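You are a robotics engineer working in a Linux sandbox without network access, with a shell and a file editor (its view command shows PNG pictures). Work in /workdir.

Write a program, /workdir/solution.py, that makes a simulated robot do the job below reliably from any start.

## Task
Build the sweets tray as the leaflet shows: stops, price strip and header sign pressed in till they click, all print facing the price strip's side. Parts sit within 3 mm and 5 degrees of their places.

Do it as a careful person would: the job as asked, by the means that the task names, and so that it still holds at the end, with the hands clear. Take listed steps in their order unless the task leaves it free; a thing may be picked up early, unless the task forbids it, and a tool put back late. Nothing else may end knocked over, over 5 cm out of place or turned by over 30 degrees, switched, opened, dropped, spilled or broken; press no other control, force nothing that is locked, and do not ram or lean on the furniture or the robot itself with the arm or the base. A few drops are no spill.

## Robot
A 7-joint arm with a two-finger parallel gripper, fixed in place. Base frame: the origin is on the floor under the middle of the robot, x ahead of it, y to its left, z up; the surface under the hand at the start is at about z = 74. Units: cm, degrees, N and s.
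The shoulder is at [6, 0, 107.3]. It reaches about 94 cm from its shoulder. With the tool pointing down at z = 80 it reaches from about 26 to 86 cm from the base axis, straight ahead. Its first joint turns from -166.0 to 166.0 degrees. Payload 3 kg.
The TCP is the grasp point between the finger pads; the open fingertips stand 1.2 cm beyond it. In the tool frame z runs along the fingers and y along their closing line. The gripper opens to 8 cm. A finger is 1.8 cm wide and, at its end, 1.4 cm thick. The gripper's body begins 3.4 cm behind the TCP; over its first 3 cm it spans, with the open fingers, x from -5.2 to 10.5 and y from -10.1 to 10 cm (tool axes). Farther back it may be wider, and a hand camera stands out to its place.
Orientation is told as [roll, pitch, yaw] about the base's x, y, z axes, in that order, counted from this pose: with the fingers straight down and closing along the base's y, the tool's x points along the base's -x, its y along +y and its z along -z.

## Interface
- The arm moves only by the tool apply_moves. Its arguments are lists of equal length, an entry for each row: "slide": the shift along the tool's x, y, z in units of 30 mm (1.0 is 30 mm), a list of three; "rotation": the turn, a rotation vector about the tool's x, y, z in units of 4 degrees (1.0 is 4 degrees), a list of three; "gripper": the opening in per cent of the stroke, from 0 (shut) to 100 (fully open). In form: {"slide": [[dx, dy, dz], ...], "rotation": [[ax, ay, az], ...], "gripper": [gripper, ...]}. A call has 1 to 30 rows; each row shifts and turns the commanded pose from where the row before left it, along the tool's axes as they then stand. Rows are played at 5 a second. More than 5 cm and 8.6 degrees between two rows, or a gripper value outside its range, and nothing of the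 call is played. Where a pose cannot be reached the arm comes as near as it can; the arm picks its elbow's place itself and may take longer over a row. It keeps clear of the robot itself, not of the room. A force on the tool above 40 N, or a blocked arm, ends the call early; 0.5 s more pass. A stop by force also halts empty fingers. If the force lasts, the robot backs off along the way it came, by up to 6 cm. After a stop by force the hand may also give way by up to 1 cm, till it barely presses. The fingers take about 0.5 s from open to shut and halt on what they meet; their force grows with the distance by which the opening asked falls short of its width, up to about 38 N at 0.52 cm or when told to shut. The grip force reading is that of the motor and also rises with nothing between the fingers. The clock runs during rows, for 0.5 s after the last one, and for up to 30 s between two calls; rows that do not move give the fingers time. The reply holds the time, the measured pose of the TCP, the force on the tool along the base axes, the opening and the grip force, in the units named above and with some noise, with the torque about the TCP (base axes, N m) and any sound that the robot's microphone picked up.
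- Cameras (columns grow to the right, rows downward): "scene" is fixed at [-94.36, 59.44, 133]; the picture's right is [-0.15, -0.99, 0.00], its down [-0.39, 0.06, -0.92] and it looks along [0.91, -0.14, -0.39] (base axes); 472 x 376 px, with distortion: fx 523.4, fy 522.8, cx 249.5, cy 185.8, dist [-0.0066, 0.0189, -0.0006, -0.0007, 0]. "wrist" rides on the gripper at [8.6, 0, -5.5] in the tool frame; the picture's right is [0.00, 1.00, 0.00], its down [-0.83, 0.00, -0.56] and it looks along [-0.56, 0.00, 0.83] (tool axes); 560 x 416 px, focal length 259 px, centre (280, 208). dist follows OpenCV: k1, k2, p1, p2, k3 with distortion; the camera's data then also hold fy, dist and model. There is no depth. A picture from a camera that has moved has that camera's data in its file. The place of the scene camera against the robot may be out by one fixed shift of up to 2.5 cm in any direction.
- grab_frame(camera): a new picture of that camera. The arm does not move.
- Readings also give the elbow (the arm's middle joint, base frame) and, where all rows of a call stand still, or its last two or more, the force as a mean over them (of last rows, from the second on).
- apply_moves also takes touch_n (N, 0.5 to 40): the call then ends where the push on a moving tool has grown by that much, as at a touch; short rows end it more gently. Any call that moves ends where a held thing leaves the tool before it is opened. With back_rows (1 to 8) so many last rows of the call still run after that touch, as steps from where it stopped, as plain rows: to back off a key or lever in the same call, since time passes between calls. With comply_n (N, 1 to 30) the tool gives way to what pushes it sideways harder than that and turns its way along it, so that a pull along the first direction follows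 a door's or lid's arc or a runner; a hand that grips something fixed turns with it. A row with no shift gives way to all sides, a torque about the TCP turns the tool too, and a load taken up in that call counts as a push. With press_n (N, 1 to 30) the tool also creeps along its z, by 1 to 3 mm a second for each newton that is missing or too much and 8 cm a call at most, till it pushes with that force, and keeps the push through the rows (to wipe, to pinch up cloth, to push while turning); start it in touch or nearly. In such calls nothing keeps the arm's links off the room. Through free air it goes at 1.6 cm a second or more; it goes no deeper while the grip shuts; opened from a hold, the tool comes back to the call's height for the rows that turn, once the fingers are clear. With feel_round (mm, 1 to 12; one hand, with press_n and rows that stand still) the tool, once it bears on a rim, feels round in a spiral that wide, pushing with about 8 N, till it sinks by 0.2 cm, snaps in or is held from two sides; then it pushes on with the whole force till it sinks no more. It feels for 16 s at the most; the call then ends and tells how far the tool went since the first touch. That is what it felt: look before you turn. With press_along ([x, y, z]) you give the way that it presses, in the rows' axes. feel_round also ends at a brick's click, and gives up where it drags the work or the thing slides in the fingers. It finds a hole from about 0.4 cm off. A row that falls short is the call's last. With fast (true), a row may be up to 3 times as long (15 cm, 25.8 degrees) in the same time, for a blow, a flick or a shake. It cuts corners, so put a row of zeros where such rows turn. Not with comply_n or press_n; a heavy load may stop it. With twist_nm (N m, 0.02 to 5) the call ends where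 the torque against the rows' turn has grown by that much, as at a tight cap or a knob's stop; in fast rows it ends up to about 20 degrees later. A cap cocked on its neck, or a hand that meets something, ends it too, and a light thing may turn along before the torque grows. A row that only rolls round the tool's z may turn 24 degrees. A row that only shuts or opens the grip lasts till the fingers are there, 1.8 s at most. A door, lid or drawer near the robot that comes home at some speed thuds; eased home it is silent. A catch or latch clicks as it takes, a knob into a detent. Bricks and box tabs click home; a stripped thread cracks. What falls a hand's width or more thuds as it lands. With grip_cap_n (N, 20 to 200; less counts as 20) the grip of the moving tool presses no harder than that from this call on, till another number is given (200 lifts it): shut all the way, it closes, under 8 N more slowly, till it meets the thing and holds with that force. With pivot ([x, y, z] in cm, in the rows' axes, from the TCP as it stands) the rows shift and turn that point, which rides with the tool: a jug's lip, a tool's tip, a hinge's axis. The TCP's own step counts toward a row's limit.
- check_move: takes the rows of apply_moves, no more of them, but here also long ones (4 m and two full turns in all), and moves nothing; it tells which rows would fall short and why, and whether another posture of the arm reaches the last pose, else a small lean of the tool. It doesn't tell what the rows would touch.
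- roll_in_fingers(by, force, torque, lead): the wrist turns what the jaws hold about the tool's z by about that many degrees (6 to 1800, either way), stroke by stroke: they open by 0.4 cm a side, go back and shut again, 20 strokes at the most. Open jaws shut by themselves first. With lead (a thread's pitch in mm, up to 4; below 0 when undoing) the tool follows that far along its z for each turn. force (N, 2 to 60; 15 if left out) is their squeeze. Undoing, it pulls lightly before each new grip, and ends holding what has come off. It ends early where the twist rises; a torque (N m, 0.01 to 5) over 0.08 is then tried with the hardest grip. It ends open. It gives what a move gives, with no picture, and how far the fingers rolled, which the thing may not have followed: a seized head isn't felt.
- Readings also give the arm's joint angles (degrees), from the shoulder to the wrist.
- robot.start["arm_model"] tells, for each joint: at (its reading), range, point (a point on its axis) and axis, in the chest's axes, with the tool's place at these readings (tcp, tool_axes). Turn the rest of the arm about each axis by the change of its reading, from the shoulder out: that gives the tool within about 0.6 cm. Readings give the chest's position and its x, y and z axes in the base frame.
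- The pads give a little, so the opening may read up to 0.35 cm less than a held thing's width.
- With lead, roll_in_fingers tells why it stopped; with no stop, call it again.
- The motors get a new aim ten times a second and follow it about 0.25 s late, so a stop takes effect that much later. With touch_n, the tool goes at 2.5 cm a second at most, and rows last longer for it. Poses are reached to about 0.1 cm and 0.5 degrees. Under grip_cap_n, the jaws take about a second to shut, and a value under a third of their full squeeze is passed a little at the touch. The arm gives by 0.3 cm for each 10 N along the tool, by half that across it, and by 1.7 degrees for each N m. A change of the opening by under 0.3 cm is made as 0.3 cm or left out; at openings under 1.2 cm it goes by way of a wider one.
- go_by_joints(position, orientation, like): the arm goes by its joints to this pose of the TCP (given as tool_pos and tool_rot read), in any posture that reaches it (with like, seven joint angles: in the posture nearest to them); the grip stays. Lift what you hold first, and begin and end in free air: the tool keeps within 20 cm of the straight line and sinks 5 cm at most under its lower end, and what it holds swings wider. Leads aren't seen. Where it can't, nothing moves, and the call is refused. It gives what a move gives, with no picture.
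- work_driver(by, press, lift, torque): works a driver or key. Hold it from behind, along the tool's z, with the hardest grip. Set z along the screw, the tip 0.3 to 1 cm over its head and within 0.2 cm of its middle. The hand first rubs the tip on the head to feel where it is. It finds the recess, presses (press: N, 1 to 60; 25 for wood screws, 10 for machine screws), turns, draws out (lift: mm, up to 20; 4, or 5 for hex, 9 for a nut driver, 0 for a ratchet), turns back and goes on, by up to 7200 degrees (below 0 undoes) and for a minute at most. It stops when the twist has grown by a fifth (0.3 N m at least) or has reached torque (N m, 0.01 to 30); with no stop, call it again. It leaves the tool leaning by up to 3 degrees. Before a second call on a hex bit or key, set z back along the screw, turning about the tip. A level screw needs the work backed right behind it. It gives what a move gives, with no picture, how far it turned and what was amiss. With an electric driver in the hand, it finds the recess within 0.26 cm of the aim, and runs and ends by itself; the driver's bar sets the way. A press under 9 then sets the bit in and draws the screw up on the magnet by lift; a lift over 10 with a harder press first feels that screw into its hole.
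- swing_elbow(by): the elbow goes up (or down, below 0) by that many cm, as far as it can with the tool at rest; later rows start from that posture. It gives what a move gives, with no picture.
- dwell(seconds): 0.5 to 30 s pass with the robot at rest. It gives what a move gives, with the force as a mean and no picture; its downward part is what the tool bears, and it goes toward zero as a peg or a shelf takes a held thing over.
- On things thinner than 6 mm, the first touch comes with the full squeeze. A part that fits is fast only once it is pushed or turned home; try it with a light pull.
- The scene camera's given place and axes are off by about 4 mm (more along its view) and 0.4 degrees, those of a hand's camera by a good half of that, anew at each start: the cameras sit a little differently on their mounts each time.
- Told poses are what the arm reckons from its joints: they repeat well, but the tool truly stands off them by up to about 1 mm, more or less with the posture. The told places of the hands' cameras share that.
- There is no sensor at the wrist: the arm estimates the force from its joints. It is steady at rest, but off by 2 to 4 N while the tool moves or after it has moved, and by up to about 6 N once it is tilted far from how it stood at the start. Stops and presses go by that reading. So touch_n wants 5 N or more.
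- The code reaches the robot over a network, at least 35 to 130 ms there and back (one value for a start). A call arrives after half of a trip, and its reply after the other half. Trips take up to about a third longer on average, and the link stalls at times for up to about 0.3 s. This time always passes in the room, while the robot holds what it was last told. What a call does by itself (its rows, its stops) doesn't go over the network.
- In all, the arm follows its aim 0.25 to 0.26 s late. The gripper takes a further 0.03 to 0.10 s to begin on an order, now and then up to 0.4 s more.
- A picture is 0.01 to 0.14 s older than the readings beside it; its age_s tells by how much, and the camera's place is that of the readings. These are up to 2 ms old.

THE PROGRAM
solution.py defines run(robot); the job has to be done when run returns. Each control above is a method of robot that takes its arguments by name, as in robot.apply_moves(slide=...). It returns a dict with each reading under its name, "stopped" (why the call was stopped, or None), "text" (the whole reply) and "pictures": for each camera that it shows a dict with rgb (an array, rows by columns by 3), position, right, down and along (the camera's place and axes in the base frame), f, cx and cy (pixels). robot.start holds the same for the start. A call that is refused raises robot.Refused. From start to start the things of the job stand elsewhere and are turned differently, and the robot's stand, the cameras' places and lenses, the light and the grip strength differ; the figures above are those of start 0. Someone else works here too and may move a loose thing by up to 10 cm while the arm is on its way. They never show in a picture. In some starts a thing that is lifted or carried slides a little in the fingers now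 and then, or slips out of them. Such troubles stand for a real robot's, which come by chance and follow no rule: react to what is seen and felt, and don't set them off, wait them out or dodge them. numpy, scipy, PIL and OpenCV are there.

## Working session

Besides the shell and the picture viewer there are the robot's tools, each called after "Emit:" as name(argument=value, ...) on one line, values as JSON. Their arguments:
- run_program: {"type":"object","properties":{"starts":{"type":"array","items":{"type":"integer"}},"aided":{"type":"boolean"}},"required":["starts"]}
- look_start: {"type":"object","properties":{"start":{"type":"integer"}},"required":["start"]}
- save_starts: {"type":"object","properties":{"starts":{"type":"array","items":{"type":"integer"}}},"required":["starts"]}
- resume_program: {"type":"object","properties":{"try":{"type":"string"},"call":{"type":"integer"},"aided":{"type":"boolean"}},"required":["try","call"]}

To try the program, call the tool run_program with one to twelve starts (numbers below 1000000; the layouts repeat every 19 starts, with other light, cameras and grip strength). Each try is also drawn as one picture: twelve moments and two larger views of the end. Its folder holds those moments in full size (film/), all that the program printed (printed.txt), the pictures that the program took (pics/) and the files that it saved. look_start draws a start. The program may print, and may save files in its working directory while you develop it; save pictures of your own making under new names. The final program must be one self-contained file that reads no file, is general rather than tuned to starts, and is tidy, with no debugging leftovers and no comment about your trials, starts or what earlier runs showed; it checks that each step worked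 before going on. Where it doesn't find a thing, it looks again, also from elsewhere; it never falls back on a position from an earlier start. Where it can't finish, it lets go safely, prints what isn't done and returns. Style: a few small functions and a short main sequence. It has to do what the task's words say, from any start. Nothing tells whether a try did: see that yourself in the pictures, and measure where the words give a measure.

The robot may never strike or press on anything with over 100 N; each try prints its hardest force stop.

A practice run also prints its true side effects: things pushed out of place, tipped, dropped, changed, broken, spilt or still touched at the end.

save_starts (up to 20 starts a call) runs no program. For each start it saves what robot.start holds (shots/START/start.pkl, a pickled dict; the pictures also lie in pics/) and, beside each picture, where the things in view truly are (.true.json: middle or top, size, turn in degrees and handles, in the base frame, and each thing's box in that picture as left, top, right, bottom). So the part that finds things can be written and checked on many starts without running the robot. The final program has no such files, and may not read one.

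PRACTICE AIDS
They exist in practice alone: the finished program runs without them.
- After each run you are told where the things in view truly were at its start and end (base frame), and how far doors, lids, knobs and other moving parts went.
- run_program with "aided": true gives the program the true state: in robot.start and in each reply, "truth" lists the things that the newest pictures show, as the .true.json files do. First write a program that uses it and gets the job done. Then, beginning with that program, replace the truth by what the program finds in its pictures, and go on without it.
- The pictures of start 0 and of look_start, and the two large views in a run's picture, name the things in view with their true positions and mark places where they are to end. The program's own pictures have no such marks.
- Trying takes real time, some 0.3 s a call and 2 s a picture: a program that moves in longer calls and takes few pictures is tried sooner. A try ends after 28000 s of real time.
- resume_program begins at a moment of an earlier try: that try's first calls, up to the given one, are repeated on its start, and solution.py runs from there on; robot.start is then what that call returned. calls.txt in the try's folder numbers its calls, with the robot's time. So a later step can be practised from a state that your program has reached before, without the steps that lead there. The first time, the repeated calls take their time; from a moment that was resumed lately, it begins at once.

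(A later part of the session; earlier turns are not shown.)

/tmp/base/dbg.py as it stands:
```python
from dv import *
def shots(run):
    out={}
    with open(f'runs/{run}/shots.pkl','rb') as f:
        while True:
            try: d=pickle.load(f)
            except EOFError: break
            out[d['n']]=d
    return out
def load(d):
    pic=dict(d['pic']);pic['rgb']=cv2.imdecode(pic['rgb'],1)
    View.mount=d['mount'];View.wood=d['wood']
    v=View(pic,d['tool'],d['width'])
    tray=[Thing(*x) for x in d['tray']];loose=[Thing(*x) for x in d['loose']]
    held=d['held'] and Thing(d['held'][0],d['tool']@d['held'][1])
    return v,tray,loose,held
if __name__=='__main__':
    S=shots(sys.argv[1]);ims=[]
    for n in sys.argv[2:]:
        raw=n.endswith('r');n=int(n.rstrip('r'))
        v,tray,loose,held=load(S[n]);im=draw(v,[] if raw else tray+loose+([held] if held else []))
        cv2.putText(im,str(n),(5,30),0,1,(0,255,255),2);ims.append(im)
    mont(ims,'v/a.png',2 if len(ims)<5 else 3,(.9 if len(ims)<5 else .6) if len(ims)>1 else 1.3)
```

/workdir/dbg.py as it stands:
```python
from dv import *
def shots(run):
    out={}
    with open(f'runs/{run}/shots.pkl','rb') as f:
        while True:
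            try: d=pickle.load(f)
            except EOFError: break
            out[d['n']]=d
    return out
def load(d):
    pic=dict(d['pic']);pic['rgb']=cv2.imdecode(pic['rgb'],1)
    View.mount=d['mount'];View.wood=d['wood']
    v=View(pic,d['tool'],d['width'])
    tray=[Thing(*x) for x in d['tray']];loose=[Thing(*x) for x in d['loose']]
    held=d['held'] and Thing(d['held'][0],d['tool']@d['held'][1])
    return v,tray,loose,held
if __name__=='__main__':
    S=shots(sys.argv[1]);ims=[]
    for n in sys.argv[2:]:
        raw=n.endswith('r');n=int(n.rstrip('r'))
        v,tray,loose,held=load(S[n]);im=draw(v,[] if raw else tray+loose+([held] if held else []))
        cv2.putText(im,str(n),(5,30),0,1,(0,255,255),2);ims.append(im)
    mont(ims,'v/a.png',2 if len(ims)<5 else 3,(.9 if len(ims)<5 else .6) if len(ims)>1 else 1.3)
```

Emit:
run_program(starts=[5000,5001,5002,5003,5004,5005,5006,5007,5008,5009,5010,5011], aided=false)

```text
start 5000: the program ran to its end; ended at 1028 s after 559 calls; force stops 0; side effects: none; picture: runs/038_start5000/film.png
truly, at the start (base frame, cm): display tray base middle [47.2, 47.3, 75.5], turned -45.0 degrees; narrow notched rail middle [36.9, 33.3, 74.8], turned -42.0 degrees; wide notched rail middle [55.1, 26.7, 74.8], turned 44.0 degrees; lane divider middle [25.1, 84.9, 77.1], turned 22.0 degrees; lane divider middle [26.2, 53.8, 77.1], turned -71.0 degrees; lane divider middle [19.7, 60.7, 77.1], turned -70.0 degrees; lane divider middle [12.7, 47.2, 77.1], turned -121.0 degrees; spring pusher middle [77.4, 45.3, 76.9], turned -128.0 degrees; price tag middle [62.0, 3.9, 75.8], turned -129.0 degrees; spring pusher middle [59.6, 21.7, 76.9], turned -51.0 degrees; price tag middle [64.9, 10.1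, 75.8], turned 108.0 degrees; spring pusher middle [69.7, 13.4, 76.9], turned 44.0 degrees; price tag middle [25.1, 36.9, 75.8], turned -85.0 degrees; front stop middle [20.0, 78.1, 74.5], turned 4.0 degrees; front stop middle [42.4, 70.5, 74.5], turned 114.0 degrees; front stop middle [32.7, 68.5, 74.5], turned 133.0 degrees
truly, at the end (base frame, cm): display tray base middle [47.2, 47.3, 75.5], turned -45.0 degrees; narrow notched rail middle [51.4, 51.5, 76.6], turned -45.0 degrees; wide notched rail middle [42.9, 43.0, 76.6], turned -45.0 degrees; lane divider middle [54.9, 40.2, 78.9], turned 135.0 degrees; lane divider middle [40.1, 55.1, 78.9], turned 135.0 degrees; lane divider middle [45.1, 50.1, 78.9], turned -45.0 degrees; lane divider middle [50.0, 45.2, 78.9], turned -45.0 degrees; spring pusher middle [52.4, 42.6, 78.7], turned -45.0 degrees; price tag middle [35.5, 45.5, 78.4], turned -45.0 degrees; spring pusher middle [47.5, 47.7, 78.7], turned -45.0 degrees; price tag middle [40.4, 40.5, 78.4], turned -45.0 degrees; spring pusher middle [42.6, 52.6, 78.7], turned -45.0 degrees; price tag middle [45.4, 35.6, 78.4], turned -45.0 degrees; front stop middle [47.1, 37.3, 78.6], turned -45.0 degrees; front stop middle [42.2, 42.3, 78.6], turned -45.0 degrees; front stop middle [37.2, 47.2, 78.6], turned 135.0 degrees
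The tray is built.

start 5001: the program ran to its end; ended at 987 s after 535 calls; force stops 1, the hardest at 40 N; side effects: none; picture: runs/038_start5001/film.png
truly, at the start (base frame, cm): display tray base middle [60.4, 38.3, 75.5], turned -34.0 degrees; narrow notched rail middle [49.4, 24.7, 74.8], turned -41.0 degrees; wide notched rail middle [48.2, 15.8, 74.8], turned -48.0 degrees; lane divider middle [51.4, 55.7, 77.1], turned -43.0 degrees; lane divider middle [47.9, 61.9, 77.1], turned -63.0 degrees; lane divider middle [34.6, 60.6, 77.1], turned -33.0 degrees; lane divider middle [36.7, 75.5, 77.1], turned -88.0 degrees; spring pusher middle [67.0, 16.2, 76.9], turned -56.0 degrees; price tag middle [87.7, -7.2, 75.8], turned 3.0 degrees; spring pusher middle [76.9, 13.7, 76.9], turned -62.0 degrees; price tag middle [71.8, -3.7, 75.8], turned 48.0 degrees; spring pusher middle [84.5, 7.7, 76.9], turned 135.0 degrees; price tag middle [70.6, 2.8, 75.8], turned -45.0 degrees; front stop middle [36.9, 44.6, 74.5], turned 43.0 degrees; front stop middle [15.2, 64.2, 74.5], turned 60.0 degrees; front stop middle [39.5, 52.6, 74.5], turned 112.0 degrees
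truly, at the end (base frame, cm): display tray base middle [60.4, 38.3, 75.5], turned -34.0 degrees; narrow notched rail middle [63.9, 43.2, 76.6], turned -34.0 degrees; wide notched rail middle [57.1, 33.2, 76.6], turned -34.0 degrees; lane divider middle [52.1, 44.6, 78.9], turned 145.0 degrees; lane divider middle [57.9, 40.6, 78.9], turned -34.0 degrees; lane divider middle [63.7, 36.7, 78.9], turned 146.0 degrees; lane divider middle [69.5, 32.7, 78.9], turned 146.0 degrees; spring pusher middle [66.5, 34.7, 78.7], turned -34.0 degrees; price tag middle [49.3, 34.3, 78.4], turned -34.0 degrees; spring pusher middle [60.7, 38.6, 78.7], turned -34.0 degrees; price tag middle [55.1, 30.4, 78.4], turned -35.0 degrees; spring pusher middle [55.0, 42.6, 78.7], turned -34.0 degrees; price tag middle [60.9, 26.4, 78.4], turned -34.0 degrees; front stop middle [62.3, 28.4, 78.6], turned -34.0 degrees; front stop middle [50.7, 36.4, 78.6], turned -34.0 degrees; front stop middle [56.5, 32.4, 78.6], turned -34.0 degrees
The tray is built.

start 5002: the program ran to its end; ended at 932 s after 519 calls; force stops 0; side effects: none; picture: runs/038_start5002/film.png
truly, at the start (base frame, cm): display tray base middle [50.8, 36.6, 75.5], turned -45.0 degrees; narrow notched rail middle [40.5, 26.4, 74.8], turned -41.0 degrees; wide notched rail middle [35.3, 21.3, 74.8], turned -41.0 degrees; lane divider middle [40.6, 52.4, 77.1], turned -63.0 degrees; lane divider middle [35.7, 59.6, 77.1], turned 147.0 degrees; lane divider middle [29.5, 69.5, 77.1], turned 62.0 degrees; lane divider middle [28.8, 42.5, 77.1], turned 106.0 degrees; spring pusher middle [58.9, 17.5, 76.9], turned -46.0 degrees; price tag middle [48.9, 11.7, 75.8], turned -163.0 degrees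; spring pusher middle [64.7, 9.8, 76.9], turned -34.0 degrees; price tag middle [83.7, 5.9, 75.8], turned 150.0 degrees; spring pusher middle [71.9, -0.3, 76.9], turned -170.0 degrees; price tag middle [85.9, 27.3, 75.8], turned 129.0 degrees; front stop middle [19.9, 67.8, 74.5], turned 13.0 degrees; front stop middle [22.6, 54.3, 74.5], turned 45.0 degrees; front stop middle [8.3, 60.8, 74.5], turned 153.0 degrees
truly, at the end (base frame, cm): display tray base middle [50.8, 36.6, 75.5], turned -45.0 degrees; narrow notched rail middle [55.0, 40.9, 76.6], turned -45.0 degrees; wide notched rail middle [46.4, 32.3, 76.6], turned -45.0 degrees; lane divider middle [58.5, 29.5, 78.9], turned -45.0 degrees; lane divider middle [48.6, 39.4, 78.9], turned 135.0 degrees; lane divider middle [43.6, 44.4, 78.9], turned -45.0 degrees; lane divider middle [53.5, 34.5, 78.9], turned -45.0 degrees; spring pusher middle [56.1, 32.1, 78.7], turned -45.0 degrees; price tag middle [39.1, 34.8, 78.4], turned -45.0 degrees; spring pusher middle [51.0, 36.9, 78.7], turned -45.0 degrees; price tag middle [44.0, 29.9, 78.4], turned -45.0 degrees; spring pusher middle [46.1, 41.9, 78.7], turned -45.0 degrees; price tag middle [49.0, 24.9, 78.4], turned -45.0 degrees; front stop middle [50.7, 26.7, 78.6], turned -45.0 degrees; front stop middle [40.8, 36.5, 78.6], turned 135.0 degrees; front stop middle [45.7, 31.6, 78.6], turned -44.0 degrees
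The tray is built.

start 5003: the program ran to its end; ended at 1331 s after 676 calls; force stops 0; side effects: none; picture: runs/038_start5003/film.png
truly, at the start (base frame, cm): display tray base middle [50.8, 43.7, 75.5], turned -45.0 degrees; narrow notched rail middle [40.1, 33.0, 74.8], turned -48.0 degrees; wide notched rail middle [35.0, 29.8, 74.8], turned -42.0 degrees; lane divider middle [39.5, 62.7, 77.1], turned -74.0 degrees; lane divider middle [20.1, 57.2, 77.1], turned 40.0 degrees; lane divider middle [33.0, 75.8, 77.1], turned -54.0 degrees; spring pusher middle [78.9, 13.9, 76.9], turned -60.0 degrees; price tag middle [62.1, 28.1, 75.8], turned -94.0 degrees; spring pusher middle [66.9, 16.2, 76.9], turned -69.0 degrees; price tag middle [75.3, -3.0, 75.8], turned -107.0 degrees; spring pusher middle [51.3, 12.1, 76.9], turned -156.0 degrees; price tag middle [68.3, 33.5, 75.8], turned -146.0 degrees; front stop middle [33.7, 52.5, 74.5], turned -39.0 degrees; front stop middle [13.7, 67.5, 74.5], turned -72.0 degrees; front stop middle [27.9, 58.6, 74.5], turned 152.0 degrees; price strip middle [16.2, 50.1, 74.9], turned -54.0 degrees
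truly, at the end (base frame, cm): display tray base middle [50.8, 43.7, 75.5], turned -45.0 degrees; narrow notched rail middle [55.0, 47.9, 76.6], turned -45.0 degrees; wide notched rail middle [46.4, 39.4, 76.6], turned -45.0 degrees; lane divider middle [43.7, 51.5, 78.9], turned -45.0 degrees; lane divider middle [48.7, 46.5, 78.9], turned -45.0 degrees; lane divider middle [58.5, 36.7, 78.9], turned -45.0 degrees; lane divider middle [53.5, 41.5, 78.9], turned -45.0 degrees; spring pusher middle [46.1, 48.9, 78.7], turned -45.0 degrees; price tag middle [39.1, 41.8, 78.4], turned -45.0 degrees; spring pusher middle [56.1, 39.1, 78.7], turned -45.0 degrees; price tag middle [44.0, 36.9, 78.4], turned -45.0 degrees; spring pusher middle [51.1, 44.0, 78.7], turned -45.0 degrees; price tag middle [49.0, 32.0, 78.4], turned -45.0 degrees; front stop middle [50.7, 33.8, 78.6], turned 135.0 degrees; front stop middle [45.7, 38.7, 78.6], turned -45.0 degrees; front stop middle [40.8, 43.7, 78.6], turned -45.0 degrees
Trying again: the arm was stopped on its way (stopped in row 8: the held thing left the tool; the commanded pose is now the measured one).
Trying again: the stop is not where it was.
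Trying again: the arm was stopped on its way (stopped in row 13: the held thing left the tool; the commanded pose is now the measured one).
The tray is built.

start 5004: the program ran to its end; ended at 1072 s after 551 calls; force stops 0; side effects: none; picture: runs/038_start5004/film.png
truly, at the start (base frame, cm): display tray base middle [54.3, 47.2, 75.5], turned -45.0 degrees; narrow notched rail middle [43.4, 37.1, 74.8], turned -41.0 degrees; wide notched rail middle [51.8, 20.0, 74.8], turned -48.0 degrees; lane divider middle [38.8, 58.7, 77.1], turned -28.0 degrees; lane divider middle [25.6, 57.5, 77.1], turned -131.0 degrees; lane divider middle [32.7, 76.7, 77.1], turned -49.0 degrees; lane divider middle [26.4, 85.3, 77.1], turned 131.0 degrees; spring pusher middle [62.5, 24.6, 76.9], turned -44.0 degrees; price tag middle [75.1, 3.1, 75.8], turned 89.0 degrees; spring pusher middle [68.1, 20.9, 76.9], turned -47.0 degrees; price tag middle [84.3, 8.7, 75.8], turned 87.0 degrees; spring pusher middle [70.9, 14.0, 76.9], turned -50.0 degrees; price tag middle [81.6, 18.6, 75.8], turned 150.0 degrees; front stop middle [27.3, 40.6, 74.5], turned 110.0 degrees; front stop middle [21.7, 50.8, 76.3], turned 137.0 degrees; front stop middle [45.8, 77.1, 74.5], turned 176.0 degrees
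truly, at the end (base frame, cm): display tray base middle [54.3, 47.2, 75.5], turned -45.0 degrees; narrow notched rail middle [58.5, 51.5, 76.6], turned -45.0 degrees; wide notched rail middle [49.9, 42.9, 76.6], turned -45.0 degrees; lane divider middle [47.2, 55.1, 78.9], turned 135.0 degrees; lane divider middle [52.0, 50.0, 78.9], turned -45.0 degrees; lane divider middle [57.1, 45.2, 78.9], turned -45.0 degrees; lane divider middle [61.9, 40.1, 78.9], turned 135.0 degrees; spring pusher middle [54.6, 47.6, 78.7], turned -45.0 degrees; price tag middle [42.6, 45.4, 78.4], turned -45.0 degrees; spring pusher middle [59.5, 42.6, 78.7], turned -45.0 degrees; price tag middle [47.5, 40.5, 78.4], turned -45.0 degrees; spring pusher middle [49.6, 52.5, 78.7], turned -45.0 degrees; price tag middle [52.5, 35.5, 78.4], turned -45.0 degrees; front stop middle [49.2, 42.2, 78.6], turned -45.0 degrees; front stop middle [44.3, 47.2, 78.6], turned 135.0 degrees; front stop middle [54.2, 37.3, 78.6], turned 135.0 degrees
The tray is built.

start 5005: the program ran to its end; ended at 1030 s after 535 calls; force stops 0; side effects: none; picture: runs/038_start5005/film.png
truly, at the start (base frame, cm): display tray base middle [47.2, 40.2, 75.5], turned -45.0 degrees; narrow notched rail middle [35.4, 29.2, 74.8], turned -47.0 degrees; wide notched rail middle [30.5, 26.1, 74.8], turned -47.0 degrees; lane divider middle [26.8, 50.1, 77.1], turned -76.0 degrees; lane divider middle [6.6, 47.2, 77.1], turned 56.0 degrees; lane divider middle [15.3, 78.4, 77.1], turned 54.0 degrees; lane divider middle [15.3, 62.5, 77.1], turned 47.0 degrees; spring pusher middle [84.5, 4.9, 76.9], turned 39.0 degrees; price tag middle [58.6, 10.6, 75.8], turned -174.0 degrees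; spring pusher middle [68.3, 24.3, 76.9], turned 81.0 degrees; price tag middle [65.2, 13.5, 75.8], turned 163.0 degrees; spring pusher middle [73.9, -4.4, 76.9], turned 107.0 degrees; price tag middle [73.1, 7.5, 75.8], turned 54.0 degrees; front stop middle [10.8, 57.7, 74.5], turned -83.0 degrees; front stop middle [31.4, 72.8, 74.5], turned 59.0 degrees; front stop middle [15.0, 37.4, 74.5], turned 10.0 degrees
truly, at the end (base frame, cm): display tray base middle [47.2, 40.2, 75.5], turned -45.0 degrees; narrow notched rail middle [51.4, 44.4, 76.6], turned 135.0 degrees; wide notched rail middle [42.9, 35.9, 76.6], turned -45.0 degrees; lane divider middle [50.0, 38.1, 78.9], turned 135.0 degrees; lane divider middle [55.0, 33.1, 78.9], turned -45.0 degrees; lane divider middle [45.1, 43.0, 78.9], turned -45.0 degrees; lane divider middle [40.1, 47.9, 78.9], turned -45.0 degrees; spring pusher middle [42.5, 45.4, 78.7], turned -45.0 degrees; price tag middle [35.5, 38.4, 78.4], turned -45.0 degrees; spring pusher middle [52.5, 35.6, 78.7], turned -45.0 degrees; price tag middle [40.5, 33.4, 78.4], turned -45.0 degrees; spring pusher middle [47.5, 40.5, 78.7], turned -45.0 degrees; price tag middle [45.4, 28.5, 78.4], turned -45.0 degrees; front stop middle [42.2, 35.2, 78.6], turned 135.0 degrees; front stop middle [37.2, 40.1, 78.6], turned -45.0 degrees; front stop middle [47.2, 30.2, 78.6], turned 135.0 degrees
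Trying again: the narrow rail is not where it was.
The tray is built.

start 5006: the program ran to its end; ended at 938 s after 501 calls; force stops 0; side effects: none; picture: runs/038_start5006/film.png
truly, at the start (base frame, cm): display tray base middle [50.8, 36.6, 75.5], turned -45.0 degrees; narrow notched rail middle [40.8, 25.9, 74.8], turned -47.0 degrees; wide notched rail middle [37.1, 18.7, 74.8], turned -44.0 degrees; lane divider middle [33.7, 51.6, 77.1], turned -37.0 degrees; lane divider middle [38.4, 47.4, 77.1], turned -44.0 degrees; lane divider middle [25.9, 69.7, 77.1], turned -41.0 degrees; lane divider middle [22.5, 52.4, 77.1], turned 104.0 degrees; spring pusher middle [75.4, -8.7, 76.9], turned 104.0 degrees; price tag middle [59.3, 10.4, 75.8], turned 138.0 degrees; spring pusher middle [65.3, 16.7, 76.9], turned -42.0 degrees; price tag middle [54.4, 15.0, 75.8], turned -166.0 degrees; spring pusher middle [75.1, 4.8, 76.9], turned -45.0 degrees; price tag middle [62.7, 5.7, 75.8], turned 10.0 degrees; front stop middle [45.0, 59.8, 74.5], turned 132.0 degrees; front stop middle [31.3, 61.9, 74.5], turned 108.0 degrees; front stop middle [18.5, 33.8, 74.5], turned 154.0 degrees
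truly, at the end (base frame, cm): display tray base middle [50.8, 36.6, 75.5], turned -45.0 degrees; narrow notched rail middle [54.9, 40.9, 76.6], turned 135.0 degrees; wide notched rail middle [46.4, 32.4, 76.6], turned -45.0 degrees; lane divider middle [53.5, 34.6, 78.9], turned -45.0 degrees; lane divider middle [43.6, 44.4, 78.9], turned -45.0 degrees; lane divider middle [48.6, 39.5, 78.9], turned 135.0 degrees; lane divider middle [58.4, 29.5, 78.9], turned -45.0 degrees; spring pusher middle [51.1, 37.1, 78.7], turned -45.0 degrees; price tag middle [39.0, 34.9, 78.4], turned -45.0 degrees; spring pusher middle [55.9, 32.0, 78.7], turned -45.0 degrees; price tag middle [44.0, 29.9, 78.4], turned -45.0 degrees; spring pusher middle [46.1, 42.0, 78.7], turned -45.0 degrees; price tag middle [48.9, 25.0, 78.4], turned -45.0 degrees; front stop middle [50.7, 26.7, 78.6], turned -45.0 degrees; front stop middle [40.8, 36.6, 78.6], turned 135.0 degrees; front stop middle [45.7, 31.7, 78.6], turned 135.0 degrees
The tray is built.

start 5007: the program ran to its end; ended at 1131 s after 603 calls; force stops 1, the hardest at 40 N; side effects: none; picture: runs/038_start5007/film.png
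truly, at the start (base frame, cm): display tray base middle [43.7, 43.7, 75.5], turned -45.0 degrees; narrow notched rail middle [34.8, 29.1, 74.8], turned -44.0 degrees; wide notched rail middle [27.1, 29.7, 74.8], turned -45.0 degrees; lane divider middle [0.9, 76.0, 77.1], turned 105.0 degrees; lane divider middle [22.2, 81.3, 77.1], turned -174.0 degrees; lane divider middle [33.3, 78.9, 77.1], turned -46.0 degrees; lane divider middle [15.0, 54.9, 77.1], turned 16.0 degrees; spring pusher middle [53.6, 27.1, 76.9], turned -32.0 degrees; price tag middle [72.5, 16.8, 75.8], turned -36.0 degrees; spring pusher middle [57.5, 18.5, 76.9], turned 140.0 degrees; price tag middle [60.4, 2.1, 75.8], turned -125.0 degrees; spring pusher middle [67.7, 9.0, 76.9], turned -132.0 degrees; price tag middle [42.8, 13.6, 75.8], turned 125.0 degrees; front stop middle [11.6, 68.0, 74.5], turned 121.0 degrees; front stop middle [36.0, 68.4, 74.5], turned -148.0 degrees; front stop middle [28.2, 62.5, 74.5], turned 3.0 degrees
truly, at the end (base frame, cm): display tray base middle [43.7, 43.7, 75.5], turned -45.0 degrees; narrow notched rail middle [47.9, 48.0, 76.6], turned 135.0 degrees; wide notched rail middle [39.4, 39.4, 76.6], turned -45.0 degrees; lane divider middle [41.5, 46.6, 78.9], turned -45.0 degrees; lane divider middle [46.5, 41.6, 78.9], turned -45.0 degrees; lane divider middle [51.5, 36.7, 78.9], turned 135.0 degrees; lane divider middle [36.6, 51.5, 78.9], turned 135.0 degrees; spring pusher middle [48.9, 39.1, 78.7], turned -45.0 degrees; price tag middle [32.0, 41.9, 78.4], turned -45.0 degrees; spring pusher middle [44.0, 44.1, 78.7], turned -45.0 degrees; price tag middle [36.9, 37.0, 78.4], turned -45.0 degrees; spring pusher middle [39.1, 49.0, 78.7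], turned -45.0 degrees; price tag middle [41.9, 32.0, 78.4], turned -45.0 degrees; front stop middle [33.7, 43.6, 78.6], turned -45.0 degrees; front stop middle [43.6, 33.7, 78.6], turned 135.0 degrees; front stop middle [38.7, 38.7, 78.6], turned 135.0 degrees
Trying again: the arm was stopped on its way (stopped in row 30: the held thing left the tool; the commanded pose is now the measured one).
The tray is built.

start 5008: the program ran to its end; ended at 1164 s after 612 calls; force stops 0; side effects: none; picture: runs/038_start5008/film.png
truly, at the start (base frame, cm): display tray base middle [54.3, 47.3, 75.5], turned -45.0 degrees; narrow notched rail middle [43.7, 36.6, 74.8], turned -45.0 degrees; wide notched rail middle [44.3, 28.8, 74.8], turned -47.0 degrees; lane divider middle [32.0, 57.1, 77.1], turned -51.0 degrees; lane divider middle [19.5, 60.4, 77.1], turned -14.0 degrees; lane divider middle [30.3, 69.5, 77.1], turned -37.0 degrees; lane divider middle [30.4, 79.3, 77.1], turned 152.0 degrees; spring pusher middle [63.1, 29.5, 76.9], turned -43.0 degrees; price tag middle [64.6, 11.6, 75.8], turned -42.0 degrees; spring pusher middle [74.2, 26.9, 76.9], turned 144.0 degrees; price tag middle [91.6, 23.8, 75.8], turned -103.0 degrees; spring pusher middle [74.5, 16.5, 76.9], turned -48.0 degrees; price tag middle [82.6, 8.7, 75.8], turned 48.0 degrees; front stop middle [46.4, 69.5, 74.5], turned 154.0 degrees; front stop middle [40.9, 75.3, 74.5], turned 95.0 degrees; front stop middle [32.4, 48.5, 74.5], turned -153.0 degrees
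truly, at the end (base frame, cm): display tray base middle [54.3, 47.3, 75.5], turned -45.0 degrees; narrow notched rail middle [58.5, 51.5, 76.6], turned -45.0 degrees; wide notched rail middle [50.0, 42.9, 76.6], turned -45.0 degrees; lane divider middle [57.1, 45.2, 78.9], turned 135.0 degrees; lane divider middle [47.2, 55.0, 78.9], turned 135.0 degrees; lane divider middle [52.2, 50.1, 78.9], turned 135.0 degrees; lane divider middle [62.0, 40.2, 78.9], turned -45.0 degrees; spring pusher middle [59.5, 42.6, 78.7], turned -45.0 degrees; price tag middle [42.6, 45.4, 78.4], turned -45.0 degrees; spring pusher middle [49.7, 52.5, 78.7], turned -45.0 degrees; price tag middle [47.5, 40.5, 78.4], turned -45.0 degrees; spring pusher middle [54.6, 47.6, 78.7], turned -45.0 degrees; price tag middle [52.5, 35.6, 78.4], turned -45.0 degrees; front stop middle [44.4, 47.2, 78.6], turned -45.0 degrees; front stop middle [54.3, 37.3, 78.6], turned -45.0 degrees; front stop middle [49.3, 42.2, 78.6], turned -45.0 degrees
Trying again: the header is not where it was.
The tray is built.

start 5009: the program ran to its end; ended at 1046 s after 566 calls; force stops 1, the hardest at 40 N; side effects: none; picture: runs/038_start5009/film.png
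truly, at the start (base frame, cm): display tray base middle [71.8, -10.0, 75.5], turned -90.0 degrees; narrow notched rail middle [56.8, -10.0, 74.8], turned -90.0 degrees; wide notched rail middle [50.7, -9.5, 74.8], turned -94.0 degrees; lane divider middle [56.9, 23.2, 77.1], turned -4.0 degrees; lane divider middle [76.3, 10.9, 77.1], turned -94.0 degrees; lane divider middle [48.6, 13.8, 77.1], turned -174.0 degrees; lane divider middle [75.7, 30.7, 77.1], turned 122.0 degrees; spring pusher middle [64.0, -36.6, 76.9], turned -90.0 degrees; price tag middle [75.4, -30.6, 75.8], turned -106.0 degrees; spring pusher middle [67.2, -51.2, 76.9], turned 94.0 degrees; price tag middle [64.8, -28.2, 75.8], turned -18.0 degrees; spring pusher middle [53.1, -50.0, 76.9], turned -144.0 degrees; price tag middle [50.6, -27.2, 75.8], turned 98.0 degrees; front stop middle [68.4, 41.1, 74.5], turned -101.0 degrees; front stop middle [79.6, 18.7, 74.5], turned -77.0 degrees; front stop middle [65.9, 19.9, 74.5], turned 103.0 degrees
truly, at the end (base frame, cm): display tray base middle [71.8, -10.0, 75.5], turned -90.0 degrees; narrow notched rail middle [77.7, -10.0, 76.6], turned 90.0 degrees; wide notched rail middle [65.7, -10.0, 76.6], turned -90.0 degrees; lane divider middle [72.2, -13.5, 78.9], turned -90.0 degrees; lane divider middle [72.2, 0.5, 78.9], turned 90.0 degrees; lane divider middle [72.2, -20.5, 78.9], turned 90.0 degrees; lane divider middle [72.3, -6.5, 78.9], turned 90.0 degrees; spring pusher middle [72.2, -10.0, 78.7], turned -90.0 degrees; price tag middle [62.2, -3.0, 78.4], turned -90.0 degrees; spring pusher middle [72.2, -3.0, 78.7], turned -90.0 degrees; price tag middle [62.2, -10.0, 78.4], turned -90.0 degrees; spring pusher middle [72.2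, -17.0, 78.7], turned -90.0 degrees; price tag middle [62.3, -17.0, 78.4], turned -90.0 degrees; front stop middle [64.7, -3.0, 78.6], turned -90.0 degrees; front stop middle [64.7, -10.0, 78.6], turned -90.0 degrees; front stop middle [64.7, -17.0, 78.6], turned -90.0 degrees
The tray is built.

start 5010: the program ran to its end; ended at 1199 s after 638 calls; force stops 0; side effects: none; picture: runs/038_start5010/film.png
truly, at the start (base frame, cm): display tray base middle [54.3, 40.2, 75.5], turned -45.0 degrees; narrow notched rail middle [40.5, 54.6, 74.8], turned -142.0 degrees; wide notched rail middle [45.7, 22.7, 74.8], turned -31.0 degrees; lane divider middle [24.9, 48.6, 77.1], turned 128.0 degrees; lane divider middle [35.4, 58.9, 77.1], turned -50.0 degrees; lane divider middle [30.4, 65.7, 77.1], turned -11.0 degrees; lane divider middle [25.5, 77.0, 77.1], turned 145.0 degrees; spring pusher middle [88.6, 30.5, 76.9], turned 124.0 degrees; price tag middle [57.1, 7.1, 75.8], turned -67.0 degrees; spring pusher middle [74.7, 6.3, 76.9], turned 155.0 degrees; price tag middle [83.4, 13.3, 75.8], turned -178.0 degrees; spring pusher middle [66.9, 19.9, 76.9], turned -130.0 degrees; price tag middle [65.4, 10.4, 75.8], turned 168.0 degrees; front stop middle [12.9, 68.3, 74.5], turned 171.0 degrees; front stop middle [43.2, 68.1, 74.5], turned -90.0 degrees; price strip middle [15.9, 43.9, 74.9], turned -46.0 degrees
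truly, at the end (base frame, cm): display tray base middle [54.3, 40.2, 75.5], turned -45.0 degrees; narrow notched rail middle [58.5, 44.3, 76.6], turned 135.0 degrees; wide notched rail middle [50.0, 35.8, 76.6], turned -45.0 degrees; lane divider middle [62.0, 33.0, 78.9], turned -45.0 degrees; lane divider middle [52.2, 42.9, 78.9], turned 135.0 degrees; lane divider middle [57.1, 38.0, 78.9], turned -45.0 degrees; lane divider middle [47.2, 47.9, 78.9], turned -45.0 degrees; spring pusher middle [59.5, 35.5, 78.7], turned -45.0 degrees; price tag middle [42.6, 38.4, 78.4], turned -45.0 degrees; spring pusher middle [49.7, 45.4, 78.7], turned -45.0 degrees; price tag middle [47.6, 33.4, 78.4], turned -45.0 degrees; spring pusher middle [54.6, 40.5, 78.7], turned -45.0 degrees; price tag middle [52.5, 28.4, 78.4], turned -45.0 degrees; front stop middle [54.3, 30.2, 78.6], turned -45.0 degrees; front stop middle [44.4, 40.1, 78.6], turned -45.0 degrees; front stop middle [49.3, 35.1, 78.6], turned -45.0 degrees
Trying again: the arm was stopped on its way (stopped in row 5: the held thing left the tool; the commanded pose is now the measured one).
Trying again: the arm was stopped on its way (stopped in row 24: the held thing left the tool; the commanded pose is now the measured one).
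Trying again: the arm was stopped on its way (stopped in row 7: the held thing left the tool; the commanded pose is now the measured one).
The tray is built.

start 5011: the program ran to its end; ended at 1292 s after 688 calls; force stops 0; side effects: none; picture: runs/038_start5011/film.png
truly, at the start (base frame, cm): display tray base middle [47.2, 40.2, 75.5], turned -45.0 degrees; narrow notched rail middle [36.8, 29.5, 74.8], turned -44.0 degrees; wide notched rail middle [32.7, 24.5, 74.8], turned -41.0 degrees; lane divider middle [30.9, 52.7, 77.1], turned 129.0 degrees; lane divider middle [38.1, 63.1, 77.1], turned 42.0 degrees; lane divider middle [26.6, 60.2, 77.1], turned 122.0 degrees; lane divider middle [9.3, 71.9, 77.1], turned -10.0 degrees; spring pusher middle [49.1, 13.6, 76.9], turned -28.0 degrees; price tag middle [62.5, 28.5, 75.8], turned 18.0 degrees; spring pusher middle [62.6, 14.5, 76.9], turned 139.0 degrees; price tag middle [59.9, 2.1, 75.8], turned -17.0 degrees; spring pusher middle [75.5, 5.1, 76.9], turned 27.0 degrees; price tag middle [62.3, -4.8, 75.8], turned -149.0 degrees; front stop middle [28.1, 83.0, 74.5], turned 69.0 degrees; front stop middle [21.8, 68.0, 74.5], turned -10.0 degrees; front stop middle [19.0, 47.0, 74.5], turned 154.0 degrees
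truly, at the end (base frame, cm): display tray base middle [47.2, 40.2, 75.5], turned -45.0 degrees; narrow notched rail middle [51.5, 44.4, 76.6], turned -45.0 degrees; wide notched rail middle [42.9, 35.9, 76.6], turned -45.0 degrees; lane divider middle [55.0, 33.1, 78.9], turned -45.0 degrees; lane divider middle [40.1, 47.9, 78.9], turned -45.0 degrees; lane divider middle [50.0, 38.0, 78.9], turned -45.0 degrees; lane divider middle [45.1, 43.0, 78.9], turned -45.0 degrees; spring pusher middle [52.5, 35.6, 78.7], turned -45.0 degrees; price tag middle [35.5, 38.3, 78.4], turned -45.0 degrees; spring pusher middle [42.6, 45.4, 78.7], turned -45.0 degrees; price tag middle [40.5, 33.4, 78.4], turned -45.0 degrees; spring pusher middle [47.5, 40.5, 78.7], turned -45.0 degrees; price tag middle [45.5, 28.4, 78.4], turned -45.0 degrees; front stop middle [47.2, 30.2, 78.6], turned 135.0 degrees; front stop middle [42.2, 35.2, 78.6], turned -45.0 degrees; front stop middle [37.3, 40.1, 78.6], turned -45.0 degrees
Trying again: the arm was stopped on its way (stopped in row 5: the held thing left the tool; the commanded pose is now the measured one).
Trying again: the arm was stopped on its way (stopped in row 14: the held thing left the tool; the commanded pose is now the measured one).
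The tray is built.
```

```bash
cd /workdir && cat t17.py && ls runs/038_start5000 runs/038_start5000/film && cat runs/038_start5000/printed.txt | cut -c1-300
```

```text
from dbg import *
import glob,os
ims=[]
for r in sorted(glob.glob('runs/019_*'))[:6]:
    S=shots(os.path.basename(r));N=max(S)
    base=S[N]['tray'][0][1]
    vs=[load(S[n])[0] for n in range(N-3,N+1)]
    side=[(v.pose[:3,3]-base[:3,3])@base[:3,1] for v in vs]
    for k in (np.argmin(side),np.argmax(side)):
        ims.append(cv2.resize(vs[k].image.clip(0,255).astype(np.uint8),None,fx=.75,fy=.75,interpolation=cv2.INTER_AREA))
cv2.imwrite('v/a.png',np.vstack([np.hstack(ims[i:i+4]) for i in range(0,len(ims),4)])[...,::-1])
runs/038_start5000:
calls.txt
film
film.png
pics
printed.txt
solution.py

runs/038_start5000/film:
00_0s.png
01_36s.png
02_82s.png
03_133s.png
04_191s.png
05_241s.png
06_337s.png
07_418s.png
08_578s.png
09_794s.png
10_880s.png
11_1028s.png
The tray is built.
```

View /workdir/runs/038_start5003/film.png

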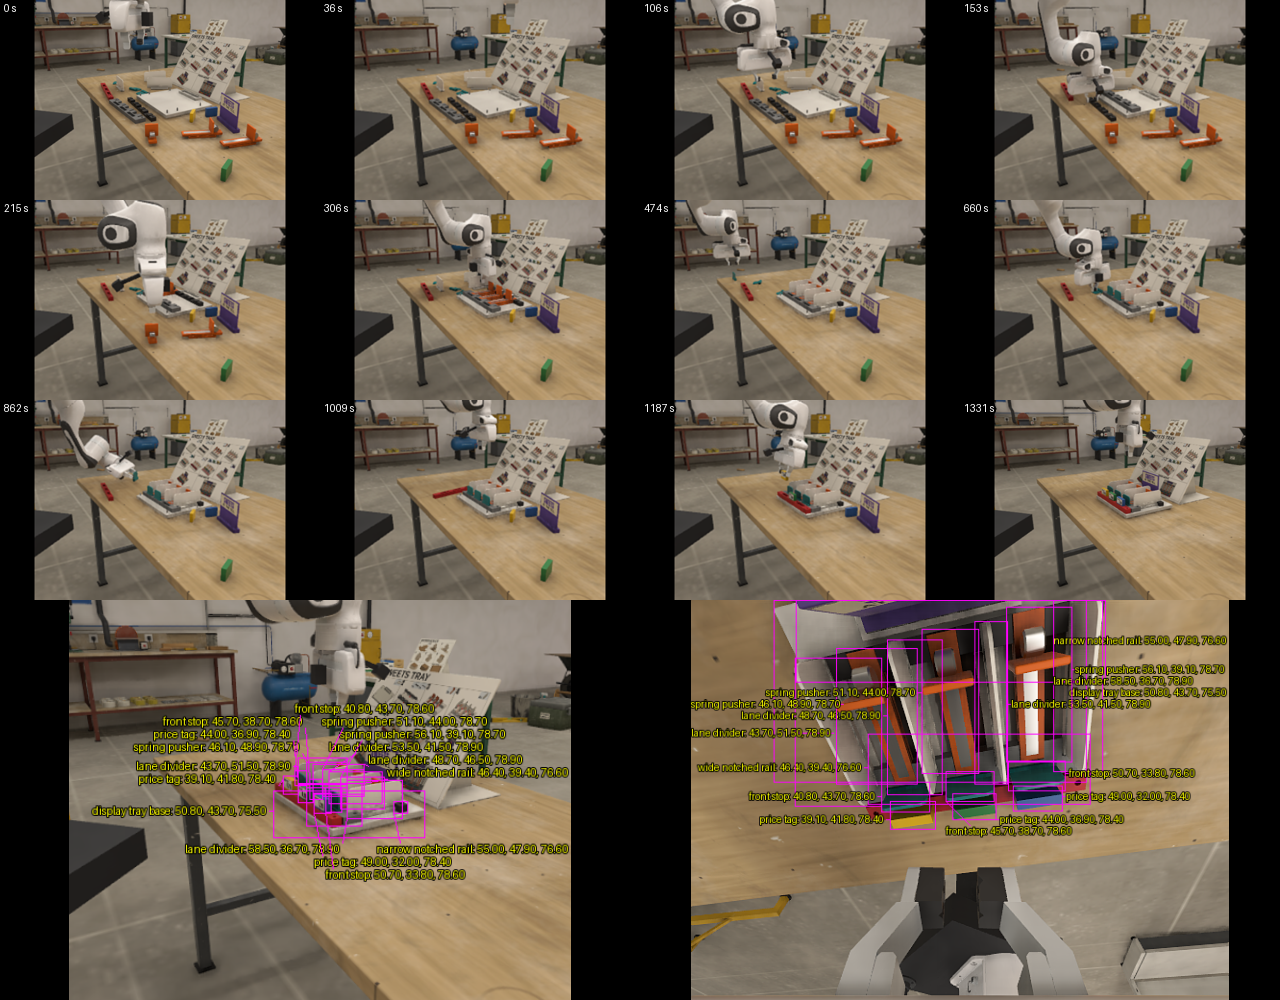

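```bash
cd /workdir && ls runs/038_start5000/pics | tail -8; tail -5 runs/038_start5000/calls.txt | cut -c1-300; grep -c . runs/038_start5000/calls.txt; grep -il click runs/038_*/calls.txt | wc -l; sed -n 1640,1852p solution.py
```

```text
602_wrist.json
602_wrist.png
604_wrist.json
604_wrist.png
606_wrist.json
606_wrist.png
611_wrist.json
611_wrist.png
555 1024.9 s apply_moves
556 1025.7 s swing_elbow
557 1026.8 s swing_elbow
558 1027.6 s swing_elbow
559 1027.7 s grab_frame
559
0
        if arm.width < 0.1:
            raise Trouble(f"the {thing.name} slipped out")
        if left < 0.72:
            return left
        arm.go(above(2.3), 0.6)
    raise Trouble(f"the {thing.name} does not go into its seat")


def seat_part(bench, place, seat):
    """Sets the held part in, presses it if it is to click, and makes sure that it sits."""
    arm, thing, clicks = bench.arm, bench.held, bench.arm.clicks
    left = insert(bench, seat)
    if thing.kind in CLICKING and thing.kind not in LET_GO:
        thing.clicked = arm.clicks > clicks or press(arm)
    let_go(bench)
    bench.seat(thing, place, seat)
    sits = bench.check(thing, [bench.look()]) and left < 0.35
    if not sits and not thing.clicked:
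        bench.inspect(thing)


def press_home(bench, thing):
    """Presses a seated part in with the shut fingertips, at its middle and then near its ends."""
    arm = bench.arm
    arm.opening = 0
    for x in (0, -0.78, 0.78, 0):
        def tools():
            top = thing.pose @ shift(x * thing.shape.high[0], 0, thing.shape.high[2] + TIP[:, 2].max())
            return np.array([top @ turn(Z, spin) @ DOWN for spin in (90, -90)])
        side = bench.planner.costs(shift(0, 0, 0.4) @ tools(), 0, bench.obstacles()).argmin()
        bench.travel(shift(0, 0, 4) @ tools()[side])
        bench.look(bench.base)
        clicks = arm.clicks
        arm.lower(tools()[side], pace=0.3)
        if (arm.pose - tools()[side])[2, 3] > 0.5:
            arm.lift(6)
            bench.inspect(thing)
            raise Trouble(f"the {thing.name} stands too high")
        thing.clicked = arm.clicks > clicks or press(arm)
        arm.lift(6)
        if thing.clicked:
            return
    print(f"The {thing.name} is down and was pressed hard, but no click was heard.")
    thing.clicked = True


def recover(bench):
    """Frees the hand after a step that failed."""
    arm = bench.arm
    if bench.held:
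        arm.grip(0)
    if bench.held and arm.width > 0.1:
        try:
            return put_down(bench)
        except FAULTS:
            if bench.held and arm.width > 0.1:
                arm.lower(shift(0, 0, TABLE - arm.pose[2, 3]) @ arm.pose)
    if bench.held:
        bench.held.pose = arm.pose @ bench.hold
        bench.lose(bench.held)
    if bench.held or arm.pose[2, 3] < TABLE + 12:
        let_go(bench)


# ---------------------------------------------------------------- the order of the work

def goals_for(bench, thing, place):
    """The poses that fill a place or, without a place, those at free spots of the table with the same side up."""
    if place:
        return [shift(0, 0, LET_GO.get(thing.kind, 0)) @ bench.base.pose @ seat for seat in seats_of(place)]
    up = settled(thing.shape, thing.pose)[2, :3]
    return bench.stages(thing, [rest for rest in thing.shape.rests if rest[2, :3] @ up > 0.95])


def can_grip(bench, thing, poses, gone=(), skews=(SQUARE,)):
    """Whether the part could be gripped in one of the poses, if some other parts were gone."""
    return any(bench.planner.grip_costs(thing, pose, bench.things(thing, *gone), skew).min() < NEVER
               for pose in poses for skew in skews)


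def best_move(bench, pairs, skews):
    """The cheapest move of a part towards its place: straight there, or else by setting it down for a new grip."""
    for level, limit in enumerate((7, 30, NEVER)):
        moves = []
        for thing, place in pairs:
            rests = thing.shape.rests
            rests = ([], [r for r in rests if max(r[2, 2], r[2, :3] @ thing.pose[2, :3]) > 0.95], rests)[level]
            goals, stages = goals_for(bench, thing, place), bench.stages(thing, rests)
            moves.append((bench.planner.first_move(thing, goals, stages, bench.things(thing), skews), place))
        move, place = min(moves, key=lambda pair: pair[0].cost)
        if move.cost < limit:
            return move, place
    return None


def clearing_move(bench, thing, place, skews, movable):
    """A move that takes one of the movable parts out of the way of a part or of its place, if that helps."""
    def free(gone):
        return can_grip(bench, thing, [thing.pose], gone, skews) and can_grip(bench, thing, goals, gone)

    def distance(other):
        return min(thing.shape.distance(apply(inv(pose), cloud_of([other]))).min() for pose in [thing.pose] + goals)

    goals = goals_for(bench, thing, place)
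    blockers = sorted((other for other in movable if other is not thing and other.kind in PINCHES), key=distance)[:8]
    if free([]) or not free(blockers):
        return None
    for other in sorted(blockers[::-1], key=lambda other: can_grip(bench, other, [other.pose])):
        if free(set(blockers) - {other}):
            blockers.remove(other)
    return best_move(bench, [(other, None) for other in blockers], [SQUARE])


def carry_out(bench, move, place):
    """Takes a part and brings it to its seat, or to a spot on the table. A grip that fails costs more from then on."""
    thing, grips = move.thing, bench.planner.grips[move.thing.kind]
    seats = zip(seats_of(place), goals_for(bench, thing, place)) if place else []
    seat = next((seat for seat, goal in seats if np.allclose(goal, move.goal)), None)
    upright, weakness = thing.pose[2, 2] > 0.9, grips.weakness[move.grip]
    grips.weakness[move.grip] = 2 * weakness + 0.5
    take(bench, move)
    if bench.held and seat is not None:
        seat_part(bench, place, seat)
    elif bench.held:
        set_down(bench, move.goal)
        if thing.kind == "tag" and not upright:
            bench.inspect(thing)
    grips.weakness[move.grip] = weakness


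def next_parts(bench):
    """The parts to go on with, each with its place if that is due. What has fallen on other things goes first."""
    places = {place[0]: place for place in bench.due()[::-1]}
    parts = [thing for thing in bench.loose if thing.kind in PINCHES]
    fallen = [part for part in parts if np.greater(apart(settled(part.shape, part.pose), part.pose), (0.6, 10)).any()]
    return [(part, places.get(part.name)) for part in fallen or [part for part in parts if part.name in places]]


def advance(bench):
    """Makes one move towards filling the places that are due, by the gentlest means that will do."""
    pairs, liftable = next_parts(bench), [part for part in bench.base.riders if part.kind in LIFTABLE]
    if not pairs:
        raise Trouble(f"the {bench.due()[0][0]} is not to be found")
    for skews, unseat in (([SQUARE], False), (SKEWS, False), ([SQUARE], True)):
        clearing = (clearing_move(bench, *pair, skews, bench.loose + liftable * unseat) for pair in pairs)
        choice = best_move(bench, pairs, skews) or next(filter(None, clearing), None)
        if choice:
            return carry_out(bench, *choice)
        for thing, place in pairs:
            if can_grip(bench, thing, goals_for(bench, thing, place)) and slide(bench, thing, push=unseat):
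                return None
    bench.lose(pairs[0][0])
    raise Trouble(f"no way to bring the {pairs[0][0].name} to its seat")


def unclicked(bench):
    return [part for part in bench.base.riders if part.kind in CLICKING and not part.clicked]


def review(bench):
    """Looks the tray over from all sides, inspects the parts in doubt, and tells whether all are in."""
    views = bench.circle(bench.base.middle, 96)
    bench.track(views)
    bench.sought.clear()
    for part in list(bench.base.riders):
        if not bench.check(part, views) and not part.clicked:
            bench.inspect(part)
    return bool(views) and not (bench.due() or unclicked(bench) or bench.base in bench.lost)


def go_on(bench, stuck):
    """Does the next piece of work; if there is none, or the work is stuck, looks the tray over. Tells if it is done."""
    at_hand = [thing.name for thing in bench.loose]
    bench.search(["base"] + [place[0] for place in bench.due() if place[0] not in at_hand])
    if bench.base in bench.lost:
        raise Trouble("the base is not to be found")
    if stuck or not (bench.due() or unclicked(bench)):
        return review(bench)
    if unclicked(bench):
        press_home(bench, unclicked(bench)[0])
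    else:
        advance(bench)
    return False


def build(bench):
    """Goes on till the tray is done, or till too much effort has gone into one part."""
    effort, failures = collections.Counter(), 0
    while effort[len(bench.base.riders)] < 36:
        effort[len(bench.base.riders)] += 1
        try:
            if go_on(bench, stuck=failures == 3):
                return
            failures = 0
        except FAULTS as fault:
            print(f"Trying again: {fault}.")
            effort[len(bench.base.riders)] += 2
            failures += 1
            recover(bench)
    raise Trouble("the work does not get any further")


def run(robot):
    bench = Bench(robot)
    try:
        bench.survey()
        build(bench)
        print("The tray is built.")
    except FAULTS as fault:
        print(f"Stopped: {fault}. Not set in: {[place[0] for place in bench.open(PLACES)]}.",
              f"Not clicked: {[part.name for part in unclicked(bench)]}.")
        with contextlib.suppress(*FAULTS):
            recover(bench)
```

```bash
cd /workdir && cat > t40.py <<'E'
import glob,sys,cv2,numpy as np,json,os
run=sys.argv[1]
ims=[]
for r in sorted(glob.glob(f'runs/{run}_*')):
    fs=sorted(glob.glob(r+'/pics/*_wrist.png'),key=lambda f:int(os.path.basename(f).split('_')[0]))[-4:]
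    # choose the picture with the most red + purple (front view)
    best=None
    for f in fs:
        im=cv2.imread(f).astype(int)
        red=((im[...,2]>1.9*im[...,1])&(im[...,2]>1.9*im[...,0])&(im[...,1]<1.25*im[...,0]+5)&(im[...,2]>60)).sum()
        if best is None or red>best[0]: best=(red,f)
    im=cv2.imread(best[1]); 
    cv2.putText(im,r[-4:],(5,20),0,.7,(255,255,255),2)
    ims.append(im)
while len(ims)%3: ims.append(ims[0]*0)
for k in range(0,len(ims),6):
    part=ims[k:k+6]
    cv2.imwrite(f'v/m{k//6}.png',np.vstack([np.hstack(part[i:i+3]) for i in range(0,len(part),3)]))
E
python t40.py 038; grep -h "no click" runs/038_*/printed.txt | wc -l
```

```text
0
```

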